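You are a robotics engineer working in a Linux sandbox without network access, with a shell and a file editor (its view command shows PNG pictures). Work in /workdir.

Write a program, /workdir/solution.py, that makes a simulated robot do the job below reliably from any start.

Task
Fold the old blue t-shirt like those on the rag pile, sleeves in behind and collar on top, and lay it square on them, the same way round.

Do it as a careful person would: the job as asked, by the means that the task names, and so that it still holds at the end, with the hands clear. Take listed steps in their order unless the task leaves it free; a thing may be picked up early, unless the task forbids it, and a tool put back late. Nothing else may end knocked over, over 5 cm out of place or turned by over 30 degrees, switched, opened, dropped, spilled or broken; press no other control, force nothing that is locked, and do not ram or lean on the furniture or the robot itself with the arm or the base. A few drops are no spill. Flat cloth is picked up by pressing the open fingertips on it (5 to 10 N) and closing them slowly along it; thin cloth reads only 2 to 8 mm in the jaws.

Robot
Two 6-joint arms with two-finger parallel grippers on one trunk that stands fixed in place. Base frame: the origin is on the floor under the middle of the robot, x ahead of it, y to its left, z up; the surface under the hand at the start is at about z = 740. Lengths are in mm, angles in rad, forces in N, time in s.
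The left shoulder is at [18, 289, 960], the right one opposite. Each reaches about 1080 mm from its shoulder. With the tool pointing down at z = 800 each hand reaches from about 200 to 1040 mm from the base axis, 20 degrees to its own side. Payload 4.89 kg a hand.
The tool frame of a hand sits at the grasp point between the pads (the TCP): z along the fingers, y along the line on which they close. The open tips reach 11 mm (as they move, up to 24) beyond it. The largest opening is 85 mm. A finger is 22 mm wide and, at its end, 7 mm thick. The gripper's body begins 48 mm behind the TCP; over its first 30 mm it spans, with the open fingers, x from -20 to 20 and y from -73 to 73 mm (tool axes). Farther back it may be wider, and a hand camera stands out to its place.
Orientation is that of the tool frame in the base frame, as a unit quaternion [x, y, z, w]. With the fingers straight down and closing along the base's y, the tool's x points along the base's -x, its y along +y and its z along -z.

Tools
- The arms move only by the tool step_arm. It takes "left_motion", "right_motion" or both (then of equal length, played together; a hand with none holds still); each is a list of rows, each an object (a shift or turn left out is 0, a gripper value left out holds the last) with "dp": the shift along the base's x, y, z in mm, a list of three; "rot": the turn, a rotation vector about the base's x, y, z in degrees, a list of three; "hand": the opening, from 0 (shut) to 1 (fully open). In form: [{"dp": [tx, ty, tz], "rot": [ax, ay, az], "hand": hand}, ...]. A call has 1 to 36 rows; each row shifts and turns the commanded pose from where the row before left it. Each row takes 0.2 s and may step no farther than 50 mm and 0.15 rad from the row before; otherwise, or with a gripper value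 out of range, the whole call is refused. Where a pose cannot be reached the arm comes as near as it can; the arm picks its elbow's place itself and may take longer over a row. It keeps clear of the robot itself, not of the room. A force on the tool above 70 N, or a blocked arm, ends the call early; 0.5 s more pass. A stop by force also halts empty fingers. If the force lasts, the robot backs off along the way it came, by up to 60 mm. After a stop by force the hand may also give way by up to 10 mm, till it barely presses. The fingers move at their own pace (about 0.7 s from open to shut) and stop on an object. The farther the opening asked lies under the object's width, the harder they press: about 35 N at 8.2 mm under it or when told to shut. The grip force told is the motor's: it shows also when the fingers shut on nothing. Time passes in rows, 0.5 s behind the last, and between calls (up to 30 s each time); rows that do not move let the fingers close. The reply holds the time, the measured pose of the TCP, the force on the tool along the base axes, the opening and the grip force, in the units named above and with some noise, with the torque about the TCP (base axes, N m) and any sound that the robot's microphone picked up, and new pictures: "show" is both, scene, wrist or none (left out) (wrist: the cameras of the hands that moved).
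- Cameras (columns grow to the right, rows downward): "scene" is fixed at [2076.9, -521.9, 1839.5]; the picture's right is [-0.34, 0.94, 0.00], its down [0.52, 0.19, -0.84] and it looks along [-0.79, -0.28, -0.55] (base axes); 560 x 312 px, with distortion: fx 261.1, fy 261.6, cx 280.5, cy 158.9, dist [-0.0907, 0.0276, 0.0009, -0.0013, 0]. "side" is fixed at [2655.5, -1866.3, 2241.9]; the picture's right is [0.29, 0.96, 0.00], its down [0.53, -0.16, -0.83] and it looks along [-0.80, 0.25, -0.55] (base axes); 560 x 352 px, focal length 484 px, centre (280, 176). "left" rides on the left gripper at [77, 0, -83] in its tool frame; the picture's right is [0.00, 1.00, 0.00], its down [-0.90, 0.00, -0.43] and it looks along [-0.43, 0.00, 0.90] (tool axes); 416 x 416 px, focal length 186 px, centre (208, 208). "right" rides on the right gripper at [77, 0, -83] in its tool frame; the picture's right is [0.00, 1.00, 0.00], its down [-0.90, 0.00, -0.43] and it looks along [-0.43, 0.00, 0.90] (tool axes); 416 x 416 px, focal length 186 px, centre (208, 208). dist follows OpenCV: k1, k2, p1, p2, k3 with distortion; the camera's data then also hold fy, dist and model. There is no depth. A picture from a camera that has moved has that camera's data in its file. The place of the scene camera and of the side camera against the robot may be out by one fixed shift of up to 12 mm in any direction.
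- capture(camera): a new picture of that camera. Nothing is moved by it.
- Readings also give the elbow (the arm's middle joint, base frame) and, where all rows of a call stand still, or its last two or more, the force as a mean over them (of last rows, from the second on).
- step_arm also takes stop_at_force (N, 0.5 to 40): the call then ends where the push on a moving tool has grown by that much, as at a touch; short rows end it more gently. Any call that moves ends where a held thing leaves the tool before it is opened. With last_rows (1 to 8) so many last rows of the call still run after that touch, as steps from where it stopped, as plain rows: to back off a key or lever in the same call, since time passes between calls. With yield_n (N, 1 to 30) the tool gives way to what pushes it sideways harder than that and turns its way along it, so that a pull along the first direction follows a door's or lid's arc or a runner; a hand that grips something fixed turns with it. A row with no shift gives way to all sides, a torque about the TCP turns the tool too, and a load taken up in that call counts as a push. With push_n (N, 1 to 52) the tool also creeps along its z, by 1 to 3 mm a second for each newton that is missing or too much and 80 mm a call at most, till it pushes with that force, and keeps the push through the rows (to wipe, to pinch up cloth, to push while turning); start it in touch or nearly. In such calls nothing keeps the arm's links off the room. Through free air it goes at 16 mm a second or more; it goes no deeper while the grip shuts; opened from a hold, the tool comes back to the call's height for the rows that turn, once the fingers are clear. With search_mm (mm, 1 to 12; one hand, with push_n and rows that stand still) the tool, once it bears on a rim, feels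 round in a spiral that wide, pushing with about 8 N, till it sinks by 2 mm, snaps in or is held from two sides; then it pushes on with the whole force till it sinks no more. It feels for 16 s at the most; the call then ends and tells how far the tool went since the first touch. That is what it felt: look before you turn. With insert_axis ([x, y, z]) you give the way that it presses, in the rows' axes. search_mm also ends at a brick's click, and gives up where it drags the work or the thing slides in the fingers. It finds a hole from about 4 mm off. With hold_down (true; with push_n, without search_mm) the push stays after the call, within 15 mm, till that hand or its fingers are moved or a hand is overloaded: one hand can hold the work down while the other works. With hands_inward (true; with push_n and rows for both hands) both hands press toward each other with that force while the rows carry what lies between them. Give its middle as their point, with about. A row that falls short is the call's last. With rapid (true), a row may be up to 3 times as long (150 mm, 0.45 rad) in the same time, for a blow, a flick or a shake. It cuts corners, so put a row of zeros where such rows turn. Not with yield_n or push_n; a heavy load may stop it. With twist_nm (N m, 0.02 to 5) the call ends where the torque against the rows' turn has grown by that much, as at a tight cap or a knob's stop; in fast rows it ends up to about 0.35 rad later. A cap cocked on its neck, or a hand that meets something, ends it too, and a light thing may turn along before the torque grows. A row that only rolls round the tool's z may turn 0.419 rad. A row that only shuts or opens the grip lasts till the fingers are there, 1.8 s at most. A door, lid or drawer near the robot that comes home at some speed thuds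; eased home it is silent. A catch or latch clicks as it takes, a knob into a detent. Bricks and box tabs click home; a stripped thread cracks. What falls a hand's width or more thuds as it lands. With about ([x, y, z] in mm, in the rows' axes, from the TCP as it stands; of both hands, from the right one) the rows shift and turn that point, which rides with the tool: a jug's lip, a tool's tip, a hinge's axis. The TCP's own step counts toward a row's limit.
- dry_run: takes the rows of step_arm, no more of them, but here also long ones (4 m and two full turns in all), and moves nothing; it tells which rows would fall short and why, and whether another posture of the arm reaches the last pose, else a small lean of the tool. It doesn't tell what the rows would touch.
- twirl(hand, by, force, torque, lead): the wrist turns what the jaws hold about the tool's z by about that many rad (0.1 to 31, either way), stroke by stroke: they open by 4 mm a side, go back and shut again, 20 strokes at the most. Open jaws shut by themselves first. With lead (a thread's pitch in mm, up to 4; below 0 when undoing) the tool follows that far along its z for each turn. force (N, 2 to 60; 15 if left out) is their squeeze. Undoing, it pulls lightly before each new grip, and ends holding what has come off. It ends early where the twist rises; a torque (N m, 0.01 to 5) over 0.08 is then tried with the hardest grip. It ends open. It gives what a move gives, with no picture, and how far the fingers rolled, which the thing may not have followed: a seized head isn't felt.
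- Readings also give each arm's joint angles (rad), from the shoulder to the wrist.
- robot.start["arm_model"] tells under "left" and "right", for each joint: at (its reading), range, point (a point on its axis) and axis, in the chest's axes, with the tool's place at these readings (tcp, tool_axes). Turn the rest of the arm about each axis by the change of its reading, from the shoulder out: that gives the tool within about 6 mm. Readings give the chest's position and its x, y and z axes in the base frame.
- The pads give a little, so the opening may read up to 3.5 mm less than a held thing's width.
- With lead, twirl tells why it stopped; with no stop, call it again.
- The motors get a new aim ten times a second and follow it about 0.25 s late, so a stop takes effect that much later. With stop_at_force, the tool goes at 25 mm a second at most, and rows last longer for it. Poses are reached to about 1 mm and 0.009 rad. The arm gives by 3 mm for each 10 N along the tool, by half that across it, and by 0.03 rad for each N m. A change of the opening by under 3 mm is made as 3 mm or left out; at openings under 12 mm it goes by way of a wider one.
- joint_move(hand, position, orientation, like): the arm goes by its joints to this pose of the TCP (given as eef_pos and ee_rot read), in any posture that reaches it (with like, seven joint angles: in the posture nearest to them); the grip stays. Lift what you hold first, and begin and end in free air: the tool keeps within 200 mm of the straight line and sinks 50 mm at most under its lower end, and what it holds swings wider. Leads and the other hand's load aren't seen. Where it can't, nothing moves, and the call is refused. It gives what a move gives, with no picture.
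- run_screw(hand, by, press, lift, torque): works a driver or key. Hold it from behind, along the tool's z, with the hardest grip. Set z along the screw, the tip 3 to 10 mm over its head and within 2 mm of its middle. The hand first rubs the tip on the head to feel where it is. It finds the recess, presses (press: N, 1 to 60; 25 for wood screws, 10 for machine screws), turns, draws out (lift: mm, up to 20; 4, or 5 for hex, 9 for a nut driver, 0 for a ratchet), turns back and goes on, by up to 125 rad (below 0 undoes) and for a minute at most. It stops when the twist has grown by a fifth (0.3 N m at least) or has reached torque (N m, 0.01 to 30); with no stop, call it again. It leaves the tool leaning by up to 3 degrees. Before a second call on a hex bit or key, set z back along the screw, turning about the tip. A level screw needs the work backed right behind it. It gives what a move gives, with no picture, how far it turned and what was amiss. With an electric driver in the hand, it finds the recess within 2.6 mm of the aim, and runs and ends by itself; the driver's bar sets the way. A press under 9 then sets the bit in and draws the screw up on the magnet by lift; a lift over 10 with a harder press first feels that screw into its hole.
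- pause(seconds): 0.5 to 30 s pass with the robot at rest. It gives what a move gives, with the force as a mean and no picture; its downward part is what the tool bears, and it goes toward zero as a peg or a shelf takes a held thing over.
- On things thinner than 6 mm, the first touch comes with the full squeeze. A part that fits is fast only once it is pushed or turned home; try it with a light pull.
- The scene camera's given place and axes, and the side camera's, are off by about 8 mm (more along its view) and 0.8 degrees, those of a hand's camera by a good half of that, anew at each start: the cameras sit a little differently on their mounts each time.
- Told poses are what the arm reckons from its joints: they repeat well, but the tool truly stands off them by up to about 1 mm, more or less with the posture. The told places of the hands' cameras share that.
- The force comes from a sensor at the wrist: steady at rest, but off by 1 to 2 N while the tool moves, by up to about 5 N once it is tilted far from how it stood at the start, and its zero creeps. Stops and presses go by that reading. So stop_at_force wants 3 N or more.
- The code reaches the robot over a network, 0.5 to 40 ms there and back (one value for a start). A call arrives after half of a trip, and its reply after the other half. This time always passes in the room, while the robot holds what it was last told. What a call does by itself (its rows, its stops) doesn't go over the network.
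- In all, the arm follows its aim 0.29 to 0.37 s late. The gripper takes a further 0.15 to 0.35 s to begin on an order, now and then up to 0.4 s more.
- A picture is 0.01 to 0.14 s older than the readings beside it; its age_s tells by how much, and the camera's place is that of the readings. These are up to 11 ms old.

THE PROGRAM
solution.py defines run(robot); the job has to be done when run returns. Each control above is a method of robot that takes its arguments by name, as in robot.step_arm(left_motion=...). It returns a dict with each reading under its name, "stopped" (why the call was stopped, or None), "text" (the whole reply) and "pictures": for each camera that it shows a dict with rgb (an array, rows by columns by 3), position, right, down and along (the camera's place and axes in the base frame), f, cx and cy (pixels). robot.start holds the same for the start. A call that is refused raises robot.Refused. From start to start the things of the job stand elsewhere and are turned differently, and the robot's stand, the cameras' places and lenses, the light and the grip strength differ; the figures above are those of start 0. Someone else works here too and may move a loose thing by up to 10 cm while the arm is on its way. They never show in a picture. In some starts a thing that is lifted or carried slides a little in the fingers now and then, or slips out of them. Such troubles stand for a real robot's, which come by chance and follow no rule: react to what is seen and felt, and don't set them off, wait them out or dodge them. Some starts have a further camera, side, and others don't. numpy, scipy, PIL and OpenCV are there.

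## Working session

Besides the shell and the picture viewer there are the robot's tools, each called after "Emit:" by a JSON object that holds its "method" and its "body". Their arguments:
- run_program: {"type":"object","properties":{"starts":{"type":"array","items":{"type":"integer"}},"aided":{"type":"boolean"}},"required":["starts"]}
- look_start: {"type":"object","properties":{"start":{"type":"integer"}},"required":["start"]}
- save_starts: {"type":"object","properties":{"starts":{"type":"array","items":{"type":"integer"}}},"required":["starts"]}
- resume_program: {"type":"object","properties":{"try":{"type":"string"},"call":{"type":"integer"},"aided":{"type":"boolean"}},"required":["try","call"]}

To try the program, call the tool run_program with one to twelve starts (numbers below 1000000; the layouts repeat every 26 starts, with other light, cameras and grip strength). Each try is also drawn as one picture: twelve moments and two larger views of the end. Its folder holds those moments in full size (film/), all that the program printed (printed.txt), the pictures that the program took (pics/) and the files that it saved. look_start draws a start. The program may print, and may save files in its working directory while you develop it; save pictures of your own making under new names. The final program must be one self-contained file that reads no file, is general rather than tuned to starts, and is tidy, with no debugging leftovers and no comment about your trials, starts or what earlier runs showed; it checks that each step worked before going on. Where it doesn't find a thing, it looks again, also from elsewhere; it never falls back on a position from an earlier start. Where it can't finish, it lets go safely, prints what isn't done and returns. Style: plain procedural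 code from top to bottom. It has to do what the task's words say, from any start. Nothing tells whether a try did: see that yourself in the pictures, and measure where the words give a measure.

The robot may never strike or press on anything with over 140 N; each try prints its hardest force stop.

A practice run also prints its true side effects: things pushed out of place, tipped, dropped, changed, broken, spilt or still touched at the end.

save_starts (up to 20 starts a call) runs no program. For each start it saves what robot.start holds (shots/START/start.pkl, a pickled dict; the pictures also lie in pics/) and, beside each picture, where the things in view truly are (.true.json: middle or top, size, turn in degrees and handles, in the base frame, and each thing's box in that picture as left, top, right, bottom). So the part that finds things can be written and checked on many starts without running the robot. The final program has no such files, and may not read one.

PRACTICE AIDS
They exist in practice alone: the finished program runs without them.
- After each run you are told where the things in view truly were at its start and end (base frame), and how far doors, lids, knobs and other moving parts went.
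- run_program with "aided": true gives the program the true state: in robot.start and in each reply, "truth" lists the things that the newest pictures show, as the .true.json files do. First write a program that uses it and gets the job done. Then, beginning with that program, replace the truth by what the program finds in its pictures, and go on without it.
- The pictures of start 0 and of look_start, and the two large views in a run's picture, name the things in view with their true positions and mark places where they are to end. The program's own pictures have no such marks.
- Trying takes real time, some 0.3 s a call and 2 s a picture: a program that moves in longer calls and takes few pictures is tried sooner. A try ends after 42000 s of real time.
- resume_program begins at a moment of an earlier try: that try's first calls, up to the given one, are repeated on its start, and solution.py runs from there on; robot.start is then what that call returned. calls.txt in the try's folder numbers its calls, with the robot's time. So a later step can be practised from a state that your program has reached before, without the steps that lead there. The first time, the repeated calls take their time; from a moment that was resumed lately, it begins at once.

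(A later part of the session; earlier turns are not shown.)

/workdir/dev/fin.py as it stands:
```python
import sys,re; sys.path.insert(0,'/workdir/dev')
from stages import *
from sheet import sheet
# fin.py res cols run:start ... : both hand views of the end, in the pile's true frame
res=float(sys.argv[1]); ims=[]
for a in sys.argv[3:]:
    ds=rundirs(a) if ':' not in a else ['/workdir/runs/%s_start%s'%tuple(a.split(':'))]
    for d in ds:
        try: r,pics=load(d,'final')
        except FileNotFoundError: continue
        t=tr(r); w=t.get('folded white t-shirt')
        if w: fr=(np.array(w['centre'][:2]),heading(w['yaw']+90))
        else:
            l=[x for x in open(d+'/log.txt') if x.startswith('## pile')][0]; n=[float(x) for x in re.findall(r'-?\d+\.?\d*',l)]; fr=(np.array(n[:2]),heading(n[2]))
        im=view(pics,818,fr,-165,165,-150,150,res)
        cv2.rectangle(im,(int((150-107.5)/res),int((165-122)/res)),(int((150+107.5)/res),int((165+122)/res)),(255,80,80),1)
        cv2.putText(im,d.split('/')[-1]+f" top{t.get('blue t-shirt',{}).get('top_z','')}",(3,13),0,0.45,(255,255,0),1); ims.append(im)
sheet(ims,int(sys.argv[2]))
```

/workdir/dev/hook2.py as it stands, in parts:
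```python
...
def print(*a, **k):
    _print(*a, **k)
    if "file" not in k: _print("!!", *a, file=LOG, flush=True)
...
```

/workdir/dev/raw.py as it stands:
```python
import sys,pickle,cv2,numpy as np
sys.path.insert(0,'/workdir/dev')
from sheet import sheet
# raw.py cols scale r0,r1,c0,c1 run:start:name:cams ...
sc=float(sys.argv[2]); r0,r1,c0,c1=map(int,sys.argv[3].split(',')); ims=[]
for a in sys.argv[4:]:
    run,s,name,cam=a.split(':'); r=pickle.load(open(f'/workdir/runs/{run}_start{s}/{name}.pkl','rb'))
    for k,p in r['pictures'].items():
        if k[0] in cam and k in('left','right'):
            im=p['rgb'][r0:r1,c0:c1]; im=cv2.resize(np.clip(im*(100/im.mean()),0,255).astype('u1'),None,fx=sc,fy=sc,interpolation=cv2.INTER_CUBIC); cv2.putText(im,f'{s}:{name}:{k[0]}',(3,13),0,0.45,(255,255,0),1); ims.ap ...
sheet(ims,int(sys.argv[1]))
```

View /workdir/dev/m.png

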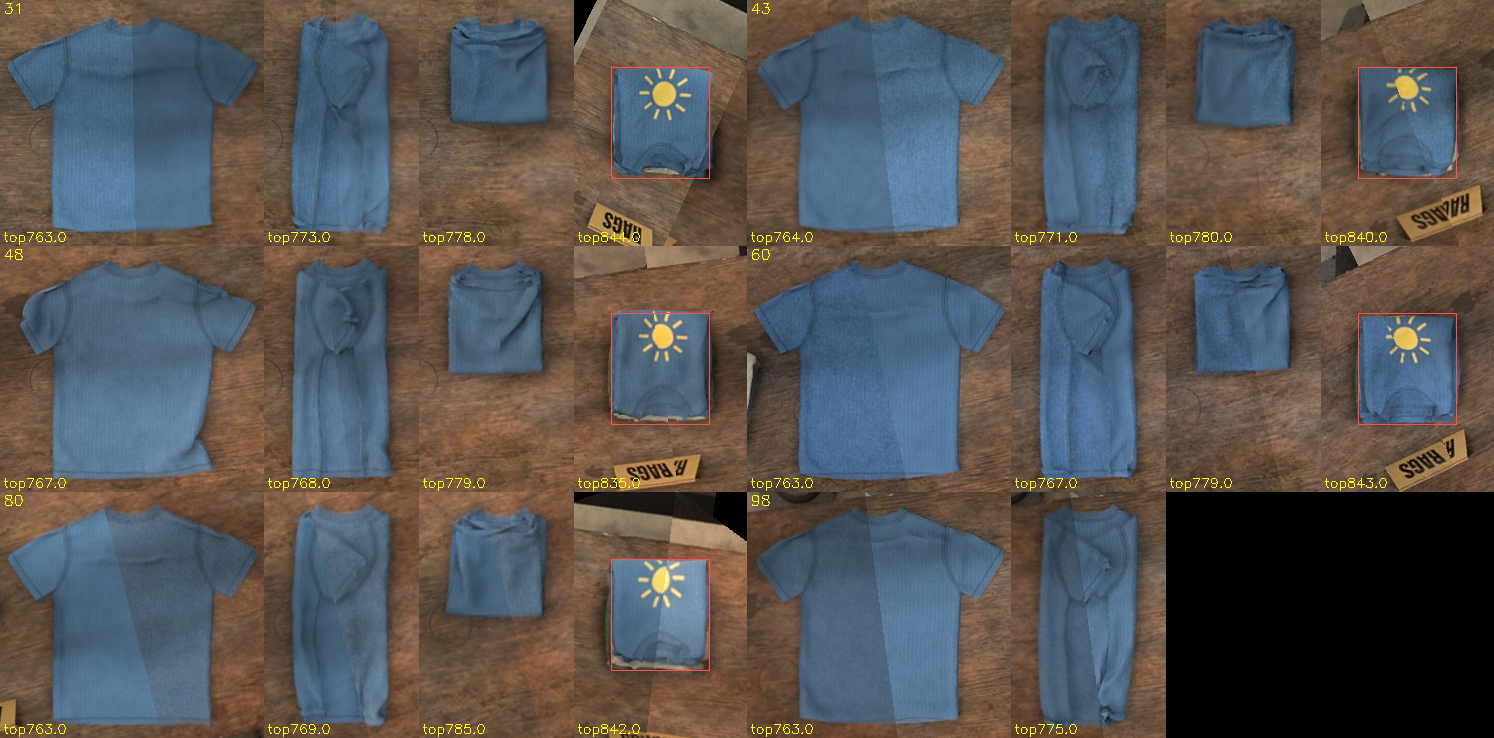

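```bash
cd /workdir && python3 dev/t13.py 020 | sed 's/ \+/ /g'; grep -h -A3 'turn_onto_pile/carry' runs/020_*/log.txt | grep 'let_go' | cut -c1-130 | sed 's/real=[0-9]* //; s/turn_onto_pile.//' | awk 'NR%3==1'; python3 dev/fin.py 0.8 3 020
```

```text
020_start31 L 240.67 clamp [58. 63.] [-76. 76.] pk [-0. 12. 3.] [238. 239. 241.] hand [65. 59.] [-76. 76.] pred [-115. -119.] near [-121. -123. -119.] far [115. 103. 123.] v [-103. 117.] pile [1. 1.]
020_start43 L 245.82 clamp [62. 56.] [-75. 75.] pk [ 6. 12. 0.] [244. 246. 242.] hand [62. 69.] [-76. 76.] pred [-119. -118.] near [-125. -114. -120.] far [113. 116. 115.] v [-109. 112.] pile [3. 1.]
020_start48 L 252.69 clamp [62. 56.] [-75. 76.] pk [ 2. 14. -0.] [252. 253. 250.] hand [67. 72.] [-76. 76.] pred [-123. -122.] near [-132. -131. -128.] far [110. 106. 112.] v [-111. 114.] pile [1. 1.]
020_start60 L 242.99 clamp [55. 58.] [-75. 76.] pk [0. 9. 0.] [243. 243. 242.] hand [68. 65.] [-76. 76.] pred [-120. -119.] near [-118. -116. -116.] far [120. 119. 119.] v [-109. 116.] pile [2. 2.]
020_start80 L 248.29 clamp [66. 57.] [-76. 75.] pk [ 5. 15. -0.] [248. 248. 245.] hand [59. 70.] [-77. 76.] pred [-123. -119.] near [-126. -105. -123.] far [102. 107. 110.] v [-116. 111.] pile [1. 3.]
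69 let_go t=174.8 l[554, -375, 844] F2.9 gap7.6 g44 r[630, -510, 843] F2.8 gap6.9 g20 
67 let_go t=168.7 l[702, -285, 845] F1.6 gap7.2 g24 r[646, -431, 843] F2.5 gap6.8 g24 
67 let_go t=165.1 l[639, -228, 841] F3.1 gap6.3 g29 r[616, -380, 840] F3.1 gap6.9 g20 
71 let_go t=182.0 l[717, -193, 845] F2.4 gap6.4 g28 r[654, -334, 844] F2.2 gap7.5 g38 
67 let_go t=172.7 l[512, -221, 843] F2.0 gap7.7 g29 r[524, -375, 843] F1.7 gap7.3 g26 
```

View /workdir/dev/m.png

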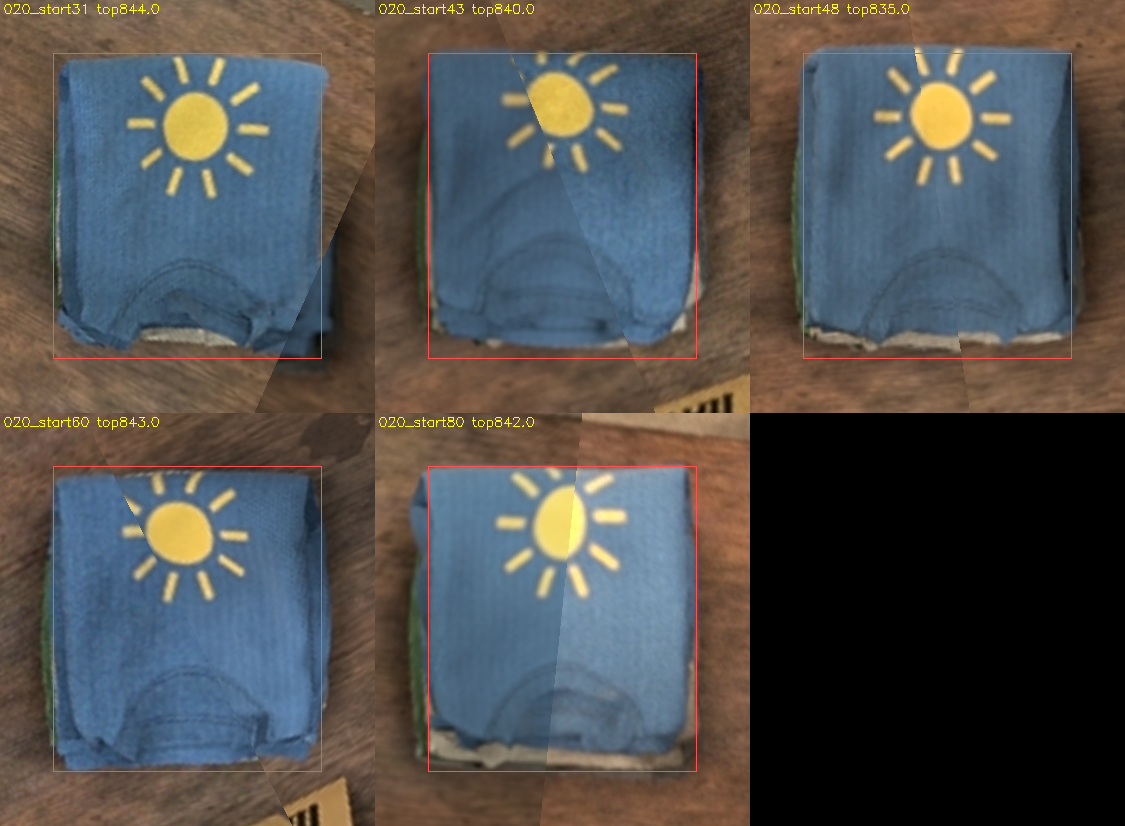

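```bash
cd /workdir && ls runs/020_start80/film | tr '\n' ' '; python3 -c "
from PIL import Image; import glob
for f in sorted(glob.glob('runs/020_start80/film/*'))[-3:]+['runs/020_start80/film.png']: print(f,Image.open(f).size)"; python3 dev/raw.py 4 1.0 20,260,50,416 020:80:c067:lr 020:80:c069:lr 020:31:c069:lr 020:31:c071:lr 020:60:c071:lr 020:60:c073:lr
```

```text
00_0s.png 01_12s.png 02_30s.png 03_41s.png 04_62s.png 05_74s.png 06_92s.png 07_103s.png 08_125s.png 09_141s.png 10_169s.png 11_178s.png runs/020_start80/film/09_141s.png (640, 400)
runs/020_start80/film/10_169s.png (640, 400)
runs/020_start80/film/11_178s.png (640, 400)
runs/020_start80/film.png (1280, 1000)
```

View /workdir/dev/m.png

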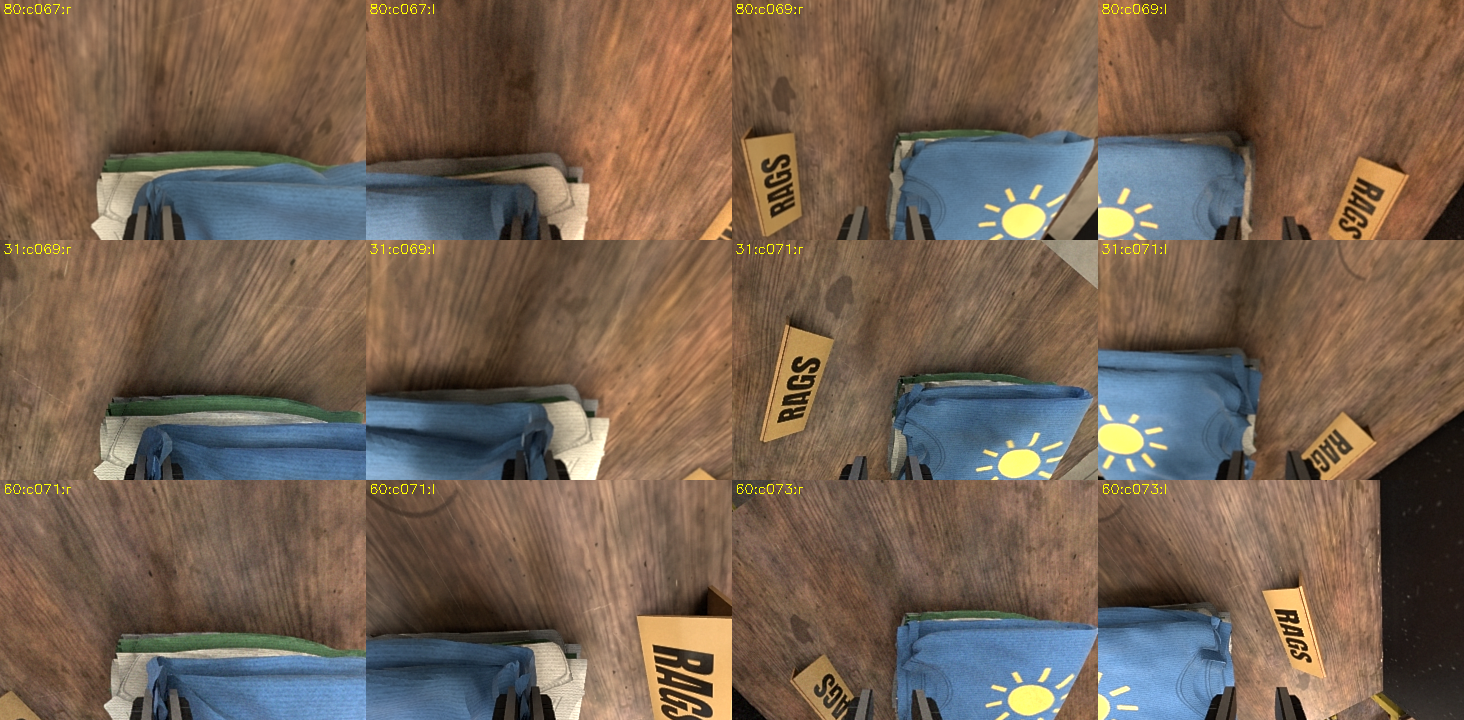

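```bash
cd /workdir && sed -n 1,400p dev/final.py
```

```text
"""Fold the blue t-shirt like those on the rag pile and lay it square on them.

The shirt is taken by its sleeves and spread face down, collar toward the robot. Its sides are folded over its back
and its hem onto its collar. Then it is taken by that open end and turned over onto the pile.

A pose is [x, y, z of the fingertips, yaw, lean to x, lean to y], in mm and degrees; at yaw 0 the jaws close along y.
"""
import cv2
import numpy as np
from scipy import ndimage
from scipy.optimize import least_squares
from scipy.spatial import cKDTree
from scipy.spatial.transform import Rotation as Rot

SIDE = {"left": 1, "right": -1}
DOWN = Rot.from_quat([0, 1, 0, 0])
BENCH = 740.0
TIP = 24.0                                   # from the TCP to the shut fingertips
FINGER_ROW = 224                             # below this row a hand's own fingers are in its picture
MAP_AT, CELL, MAP_SIZE = np.array([150.0, -850.0]), 2.0, (550, 850)

# One half of a flat t-shirt as (along, across) from the middle of its neck line.
NECK, SHOULDER, SLEEVE_TIP, CUFF_END, ARMPIT, HEM = np.array(
    [[0, 55], [48, 147], [113, 273], [205, 212], [185, 174], [478, 172]], float)

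HALF_WIDTH = 103.0                           # from the shirt's middle to the folds of its sides
GRIP_ACROSS = 76.0                           # from its middle to the two grips on an end

state = {}                                   # the last reply, the way carried, and what was learnt of cameras and bench
shirt = {}                                   # its frame, its outline and the level of that


# ---------------------------------------------------------------- plane geometry

def unit(v):
    return np.asarray(v, float) / np.linalg.norm(v)


def across(v):
    return np.array([-v[1], v[0]])


def heading(degrees):
    return np.array([np.cos(np.radians(degrees)), np.sin(np.radians(degrees))])


def bearing(v):
    return np.degrees(np.arctan2(v[1], v[0]))


def to_base(frame, pts):
    """A frame is (origin, unit vector of its first axis)."""
    return frame[0] + np.asarray(pts, float) @ np.array([frame[1], across(frame[1])])


def to_frame(frame, pts):
    return (np.asarray(pts, float) - frame[0]) @ np.array([frame[1], across(frame[1])]).T


def ring(corners, spacing=1.0):
    """Evenly spaced points round a polygon."""
    p = np.vstack([corners, corners[:1]])
    s = np.r_[0, np.cumsum(np.linalg.norm(np.diff(p, axis=0), axis=1))]
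    t = np.arange(0, s[-1], spacing)
    return np.c_[np.interp(t, s, p[:, 0]), np.interp(t, s, p[:, 1])]


def shirt_shape():
    half = np.array([[18, 20], NECK, SHOULDER, SLEEVE_TIP, CUFF_END, ARMPIT, HEM])
    return np.vstack([half, half[::-1] * [1, -1]])


# ---------------------------------------------------------------- pictures

def camera(pic, mount=None):
    """The camera's place and axes, corrected by how it sits on its mount."""
    m = state["mount"][pic["hand"]] if mount is None else mount
    axes = np.array([pic["right"], pic["down"], pic["along"]], float).T
    return np.array(pic["position"], float) + axes @ m[:3], axes @ Rot.from_rotvec(m[3:] / 400).as_matrix()


def to_pixel(pic, xy, z):
    place, axes = camera(pic)
    c = (xy - place[:2]) @ axes[:2] + (z - place[2]) * axes[2]
    return pic["f"] * c[..., :2] / np.maximum(c[..., 2:], 1e-3) + [pic["cx"], pic["cy"]]


def to_level(pic, pixels, z, mount=None):
    place, axes = camera(pic, mount)
    ray = np.c_[(pixels - [pic["cx"], pic["cy"]]) / pic["f"], np.ones(len(pixels))] @ axes.T
    return place[:2] + ray[:, :2] * (z - place[2]) / ray[:, 2:]


def map_xy():
    return MAP_AT + CELL * np.moveaxis(np.indices(MAP_SIZE), 0, -1)


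def top_view(pic, z):
    """The picture laid onto the map at the level z, and which cells of the map it shows."""
    u, v = np.moveaxis(to_pixel(pic, map_xy(), z).clip(-9, 9999).astype(np.float32), -1, 0)
    seen = (u > 1) & (u < pic["rgb"].shape[1] - 2) & (v > 1) & (v < FINGER_ROW)
    return cv2.remap(pic["rgb"], u, v, cv2.INTER_LINEAR), seen


def tones(rgb):
    """Warmth (red over blue) and lightness, as logarithms."""
    c = np.log(cv2.GaussianBlur(rgb.astype(np.float32), (0, 0), 0.7) + 6)
    return np.array([c[..., 0] - c[..., 2], c.mean(-1)])


def learn_wood(pics):
    """The bench's tones in each camera: the middle of the warmer half of what it sees."""
    for hand in SIDE:
        warm, light = np.hstack([tones(p["rgb"][:FINGER_ROW]).reshape(2, -1) for p in pics if p["hand"] == hand])
        wood = warm > np.percentile(warm, 45)
        state["wood"][hand] = np.array([np.median(warm[wood]), np.median(light[wood])], np.float32)


def bench_map(pics, z):
    """Warmth and lightness against the wood; each spot is taken from the camera most nearly above it."""
    both, nearest = np.zeros((2, *MAP_SIZE), np.float32), np.full(MAP_SIZE, np.inf)
    for pic in pics:
        rgb, seen = top_view(pic, z)
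        away = np.linalg.norm(map_xy() - pic["position"][:2], axis=-1)
        better = seen & (away < nearest)
        both[:, better] = (tones(rgb) - state["wood"][pic["hand"]][:, None, None])[:, better]
        nearest[better] = away[better]
    return both[0], both[1], np.isfinite(nearest)


def largest(mask):
    labels, n = ndimage.label(ndimage.binary_opening(mask, iterations=2))
    return ndimage.binary_fill_holes(labels == 1 + np.bincount(labels.ravel())[1:].argmax()) if n else labels > 0


def outline(mask):
    """The mask's border in the base frame, anticlockwise from above, one point a millimetre."""
    fine = cv2.resize(cv2.GaussianBlur(mask.astype(np.float32), (0, 0), 0.8), None, fx=4, fy=4) > 0.5
    border = max(cv2.findContours(fine.astype(np.uint8), cv2.RETR_EXTERNAL, cv2.CHAIN_APPROX_NONE)[0], key=len)
    p = MAP_AT + CELL * (ndimage.gaussian_filter1d(border[:, 0, ::-1].astype(float), 3, axis=0, mode="wrap") - 1.5) / 4
    return ring(p if cv2.contourArea(p.astype(np.float32), True) > 0 else p[::-1])


def blue_mask(pics, z):
    warm, light, seen = bench_map(pics, z)
    on_bench = map_xy()[..., 0] > state["near"] - 30
    return largest(ndimage.binary_closing((warm < -0.6) & (light > -0.9) & seen & on_bench, iterations=2)), seen


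def matches(a, b):
    """Pixels of two pictures that show the same spots of the bench's grain."""
    half, reach = 16, 13
    free = ndimage.minimum_filter(a["seen"] & a["wood"], 2 * half + 3, mode="constant")
    cells = np.argwhere((free & ndimage.minimum_filter(b["seen"], 2 * (half + reach) + 3, mode="constant"))[::14, ::14]) * 14
    found = []
    for r, c in cells[:: 1 + len(cells) // 90]:
        s = cv2.matchTemplate(b["grain"][r - half - reach:r + half + reach + 1, c - half - reach:c + half + reach + 1],
                              a["grain"][r - half:r + half + 1, c - half:c + half + 1], cv2.TM_CCOEFF_NORMED)
        i, j = np.unravel_index(s.argmax(), s.shape)
        if s[i, j] > 0.55 and 0 < i < 2 * reach and 0 < j < 2 * reach:
            di, dj = [0.5 * (lo - hi) / (lo - 2 * top + hi - 1e-9) for lo, top, hi in (s[i - 1:i + 2, j], s[i, j - 1:j + 2])]
            found.append([[r, c], [r + i + di - reach, c + j + dj - reach]])
    xy = MAP_AT + CELL * np.reshape(found, (-1, 2, 2))
    return to_pixel(a, xy[:, 0], BENCH), to_pixel(b, xy[:, 1], BENCH)


def calibrate(pics):
    """Find how the hand cameras sit on their mounts, so that all pictures agree about the bench's grain."""
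    for pic in pics:
        rgb, pic["seen"] = top_view(pic, BENCH)
        warm, light = tones(rgb)
        pic["grain"] = light - cv2.GaussianBlur(light, (0, 0), 4)
        pic["wood"] = cv2.blur(warm, (5, 5)) > state["wood"][pic["hand"]][0] - 0.2
    pairs = [(a, b, matches(a, b)) for i, a in enumerate(pics) for b in pics[:i]]

    def misfit(values):
        m = dict(zip(SIDE, values.reshape(2, 6)))
        return np.concatenate([(to_level(a, pa, BENCH, m[a["hand"]]) - to_level(b, pb, BENCH, m[b["hand"]])).ravel()
                               for a, b, (pa, pb) in pairs] + [values / 4])

    state["mount"] = dict(zip(SIDE, least_squares(misfit, np.zeros(12), loss="soft_l1").x.reshape(2, 6)))


def bench_edges(pics):
    """The x of the bench's near and far edge: the lines across the map along which the tones change most."""
    change, count = np.zeros(MAP_SIZE[0]), np.zeros(MAP_SIZE[0])
    for pic in pics:
        rgb, seen = top_view(pic, BENCH)
        warm, light = ndimage.gaussian_filter(tones(rgb), (0, 1.5, 3), order=(0, 1, 0))
        usable = ndimage.minimum_filter(seen, 13, mode="constant") & (np.abs(map_xy()[..., 1]) < 480)
        change += (np.minimum(np.hypot(2 * warm, light), 0.06) * usable).sum(1)
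        count += usable.sum(1)
    x, strength = map_xy()[:, 0, 0], change / (count + 100)
    near = x[np.argmax(strength * (x < 590))]
    return near, x[np.argmax(strength * (x > near + 600))]


def straight_run(line, i, way):
    """How far the outline runs straight from its point i."""
    for n in range(30, 300, 4):
        pts = line[(i + way * np.arange(6, n)) % len(line)]
        if np.abs((pts - pts[0]) @ across(unit(pts[-1] - pts[0]))).max() > 6:
            break
    return n


def find_sleeves(line):
    """Indices of the two sleeve tips: square corners with a cuff on one side and a long edge that leads to the other."""
    back, ahead = np.roll(line, 50, 0) - line, np.roll(line, -50, 0) - line
    angle = (bearing(back.T) - bearing(ahead.T)) % 360
    corners = np.flatnonzero((angle == ndimage.minimum_filter1d(angle, 61, mode="wrap")) & (np.abs(angle - 95) < 25))
    runs = {(i, way): straight_run(line, i, way) for i in corners for way in (1, -1)}

    def fault(i, way):
        return abs(angle[i] - 95) / 12 + abs(runs[i, -way] - 128) / 25 + max(0, 135 - runs[i, way]) / 20

    pairs = [(fault(a, 1) + fault(b, -1), a, b) for a in corners for b in corners if 280 < (b - a) % len(line) < 680]
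    return min(pairs)[1:] if pairs and min(pairs)[0] < 4.5 else None


def pale_rectangle(pics, z):
    """Middle, long axis and outline of the pale patch that is like a folded shirt, if the picture shows all of it."""
    warm, light, seen = bench_map(pics, z)
    pale = (light > 0.35) & (warm < -0.08) & (warm > -0.6) & seen & (map_xy()[..., 0] > state["near"])
    labels, n = ndimage.label(ndimage.binary_opening(ndimage.binary_closing(pale, iterations=2), iterations=3))
    for k in 1 + np.argsort(-np.bincount(labels.ravel())[1:])[:3]:
        patch = ndimage.binary_fill_holes(labels == k)
        if patch.sum() * CELL ** 2 > 170 ** 2 and seen[ndimage.binary_dilation(patch, iterations=2)].all():
            line = outline(patch)
            middle, size, angle = cv2.minAreaRect(line.astype(np.float32))
            if max(size) < 320:
                return np.array(middle), heading(angle + 90 * (size[1] > size[0])), line
    return None


def collar_axis(pics, z, middle, axis):
    """The way to that end of a folded shirt which has seams near its middle."""
    lights = [tones(top_view(pic, z)[0])[1] for pic in pics]
    seams = np.sqrt(np.prod([cv2.GaussianBlur(np.maximum(cv2.GaussianBlur(light, (0, 0), 3) - cv2.GaussianBlur(light, (0, 0), 0.8), 0) ** 2,
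                                              (0, 0), 2) for light in lights], axis=0))
    patch = np.mgrid[45:90:2, -50:50:2].reshape(2, -1).T
    ways = [axis, -axis]
    score = [ndimage.map_coordinates(seams, ((to_base((middle, w), patch) - MAP_AT) / CELL).T, order=1).mean() for w in ways]
    return ways[np.argmax(score)]


def square_up(line, frame):
    """The frame in the middle of the near end of a folded shirt's outline, and its length and width."""
    for _ in range(2):
        u, v = to_frame(frame, line).T
        t = (u - u.min()) / np.ptp(u)
        body = (t > 0.2) & (t < 0.9)
        mid = (v.max() + v.min()) / 2
        left, right = [np.polyfit(u[body & side], v[body & side], 1) for side in (v > mid, v < mid)]
        width = np.polyval(left - right, (u.min() + u.max()) / 2)
        centre = (left + right) / 2
        frame = to_base(frame, [u.min(), np.polyval(centre, u.min())]), unit(frame[1] + centre[0] * across(frame[1]))
    return frame, np.ptp(u), width


def follow(frame, old, new):
    """The frame, shifted and turned with those parts of the old outline that are found again in the new one."""
    model, tree, fits = to_frame(frame, old[::6]), cKDTree(new), []
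    for fit in (frame, (frame[0] + new.mean(0) - old.mean(0), frame[1])):
        for reach in np.linspace(25, 7, 30):
            gap, nearest = tree.query(to_base(fit, model))
            good = gap <= max(reach, np.percentile(gap, 40))
            a, b = model[good], new[nearest[good]]
            axis = heading(np.angle(np.vdot((a - a.mean(0)) @ [1, 1j], (b - b.mean(0)) @ [1, 1j]), deg=True))
            fit = b.mean(0) - to_base((0, axis), a.mean(0)), axis
        fits.append((np.minimum(gap, 10).mean(), fit))
    return min(fits, key=lambda f: f[0])[1]


# ---------------------------------------------------------------- arms

class Trouble(Exception):
    """A step did not go as it should."""


def pose(xy, z, yaw, lean=(0, 0)):
    return np.array([*xy, z, yaw, *lean], float)


def turn_of(p):
    return Rot.from_rotvec([p[5], -p[4], 0], degrees=True) * Rot.from_euler("z", p[3], degrees=True) * DOWN


def pointing(p):
    return turn_of(p).apply([0, 0, 1])


def shifted(p, by):
    return p + np.r_[by, 0, 0, 0]


def resting_on(p, level, gap):
    """The pose, raised or lowered till the lowest corner of its fingertips is at that level."""
    sideways, closing = np.abs(turn_of(p).as_matrix()[2, :2])
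    return shifted(p, [0, 0, level - p[2] + 11 * sideways + (gap / 2 + 7) * closing - 13 * (gap / 85) ** 2])


def pose_now(hand):
    turn = Rot.from_quat(state["reply"][hand + "_ee_rot"])
    axis = turn.apply([0, 0, 1])
    lean = np.degrees(np.arctan2(np.hypot(*axis[:2]), -axis[2])) * heading(bearing(axis))
    jaws = (turn_of(pose((0, 0), 0, 0, lean)) * DOWN).inv().apply(turn.apply([0, 1, 0]))
    return np.array([*(state["reply"][hand + "_eef_pos"] + TIP * axis), bearing(-across(jaws)), *lean])


def yaw_for(direction, near):
    """The yaw nearest to near at which the jaws close along direction."""
    return (bearing(direction) - near) % 180 - 90 + near


def arm_base(hand):
    return np.array([60.0, 420.0 * SIDE[hand], 960.0])


def slack(hand, p):
    """By how much the pose lies inside the arm's reach, in mm."""
    axis = pointing(p)
    wrist = p[:3] - (TIP + 242) * axis - arm_base(hand)
    radius = max(np.hypot(*wrist[:2]), 135)
    ahead = heading(bearing(wrist) + SIDE[hand] * np.degrees(np.arcsin(134 / radius)))
    joint = wrist - 100 * unit(np.cross(axis, [*across(ahead), 0]))
    return min(810 - np.hypot(joint[:2] @ ahead, joint[2]), radius - 272)


def in_reach(hand, p):
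    """The pose, leant along the arm as little as its reach demands."""
    outward = unit(p[:2] - arm_base(hand)[:2])
    options = [p + np.r_[0, 0, 0, 0, outward * a] for a in sorted(range(-40, 60, 2), key=abs)]
    return max(options, key=lambda q: min(slack(hand, q), 0))


def step_arms(robot, rows, **options):
    """Play rows for one hand or both; gives the hand cameras' pictures, if any were asked for."""
    try:
        reply = state["reply"] = robot.step_arm(**{hand + "_motion": r for hand, r in rows.items()}, **options)
    except robot.Refused as refusal:
        raise Trouble(f"a move was refused: {refusal}")
    return [dict(p, hand=hand) for hand, p in reply["pictures"].items() if hand in SIDE]


def rows_along(way):
    return [{"dp": (b[:3] - a[:3] - TIP * (pointing(b) - pointing(a))).tolist(),
             "rot": (turn_of(b) * turn_of(a).inv()).as_rotvec(degrees=True).tolist()} for a, b in zip(way, way[1:])]


def move(robot, paths, grip=None, step=45, show="none"):
    """Lead the hands through their lists of poses, in step with each other; grip gives openings in mm."""
    rows, at = {hand: [] for hand in paths}, {hand: pose_now(hand) for hand in paths}
    for goals in zip(*paths.values()):
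        change = np.array(goals) - list(at.values())
        n = int(max(np.linalg.norm(change[:, :3], axis=1).max() / step, np.linalg.norm(change[:, 3:], axis=1).max() / 7.2)) + 1
        for hand, goal in zip(paths, goals):
            rows[hand] += rows_along(np.linspace(at[hand], goal, n + 1))
            at[hand] = goal
    for hand, gap in (grip or {}).items():
        rows[hand][0]["hand"] = gap / 85
    total = len(next(iter(rows.values())))
    for k in range(0, total, 36):
        pics = step_arms(robot, {hand: r[k:k + 36] for hand, r in rows.items()}, show=show if k + 36 >= total else "none")
        if state["reply"]["stopped"]:
            raise Trouble(f"a move was stopped: {state['reply']['stopped']}")
    for hand, goal in at.items():
        if np.linalg.norm(pose_now(hand)[:3] - goal[:3]) > 10:
            raise Trouble(f"the {hand} hand did not get to {goal.round()}")
    return pics


def resting(hand):
    return pose((500, 440 * SIDE[hand]), 980, -45 * SIDE[hand])


def go_over(robot, goals, grip, show="none"):
    """Go to poses above the bench; a hand that has none gets out of the way."""
    paths = {hand: [goals.get(hand, resting(hand))] for hand in SIDE}
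    return move(robot, paths, {hand: grip.get(hand, 85) for hand in SIDE}, show=show)


# ---------------------------------------------------------------- looking

def survey(robot):
    """Look the bench over, learn its wood and edges, and calibrate the hand cameras."""
    pics = [dict(p, hand=hand) for hand, p in robot.start["pictures"].items() if hand in SIDE]
    for x, y, z, yaw in ((480, 260, 1140, 0), (600, 330, 1020, 50), (620, 125, 1110, 90)):
        pics += go_over(robot, {hand: pose((x, y * side), z, -yaw * side) for hand, side in SIDE.items()}, {}, "wrist")
    learn_wood(pics[-4:])
    calibrate(pics)
    state["near"], state["far"] = np.add(bench_edges(pics), 4)


def look_at_shirt(robot):
    """Bring the shirt's outline and frame up to date; where a look doesn't show all of it, the hands look from elsewhere."""
    y = shirt["line"][:, 1].mean()
    for y_next in (0, -250, 250, 0, None):
        y = np.clip(y, -360, 360)
        pics = go_over(robot, {hand: in_reach(hand, pose((620, y + 110 * side), 1110, -90 * side)) for hand, side in SIDE.items()},
```

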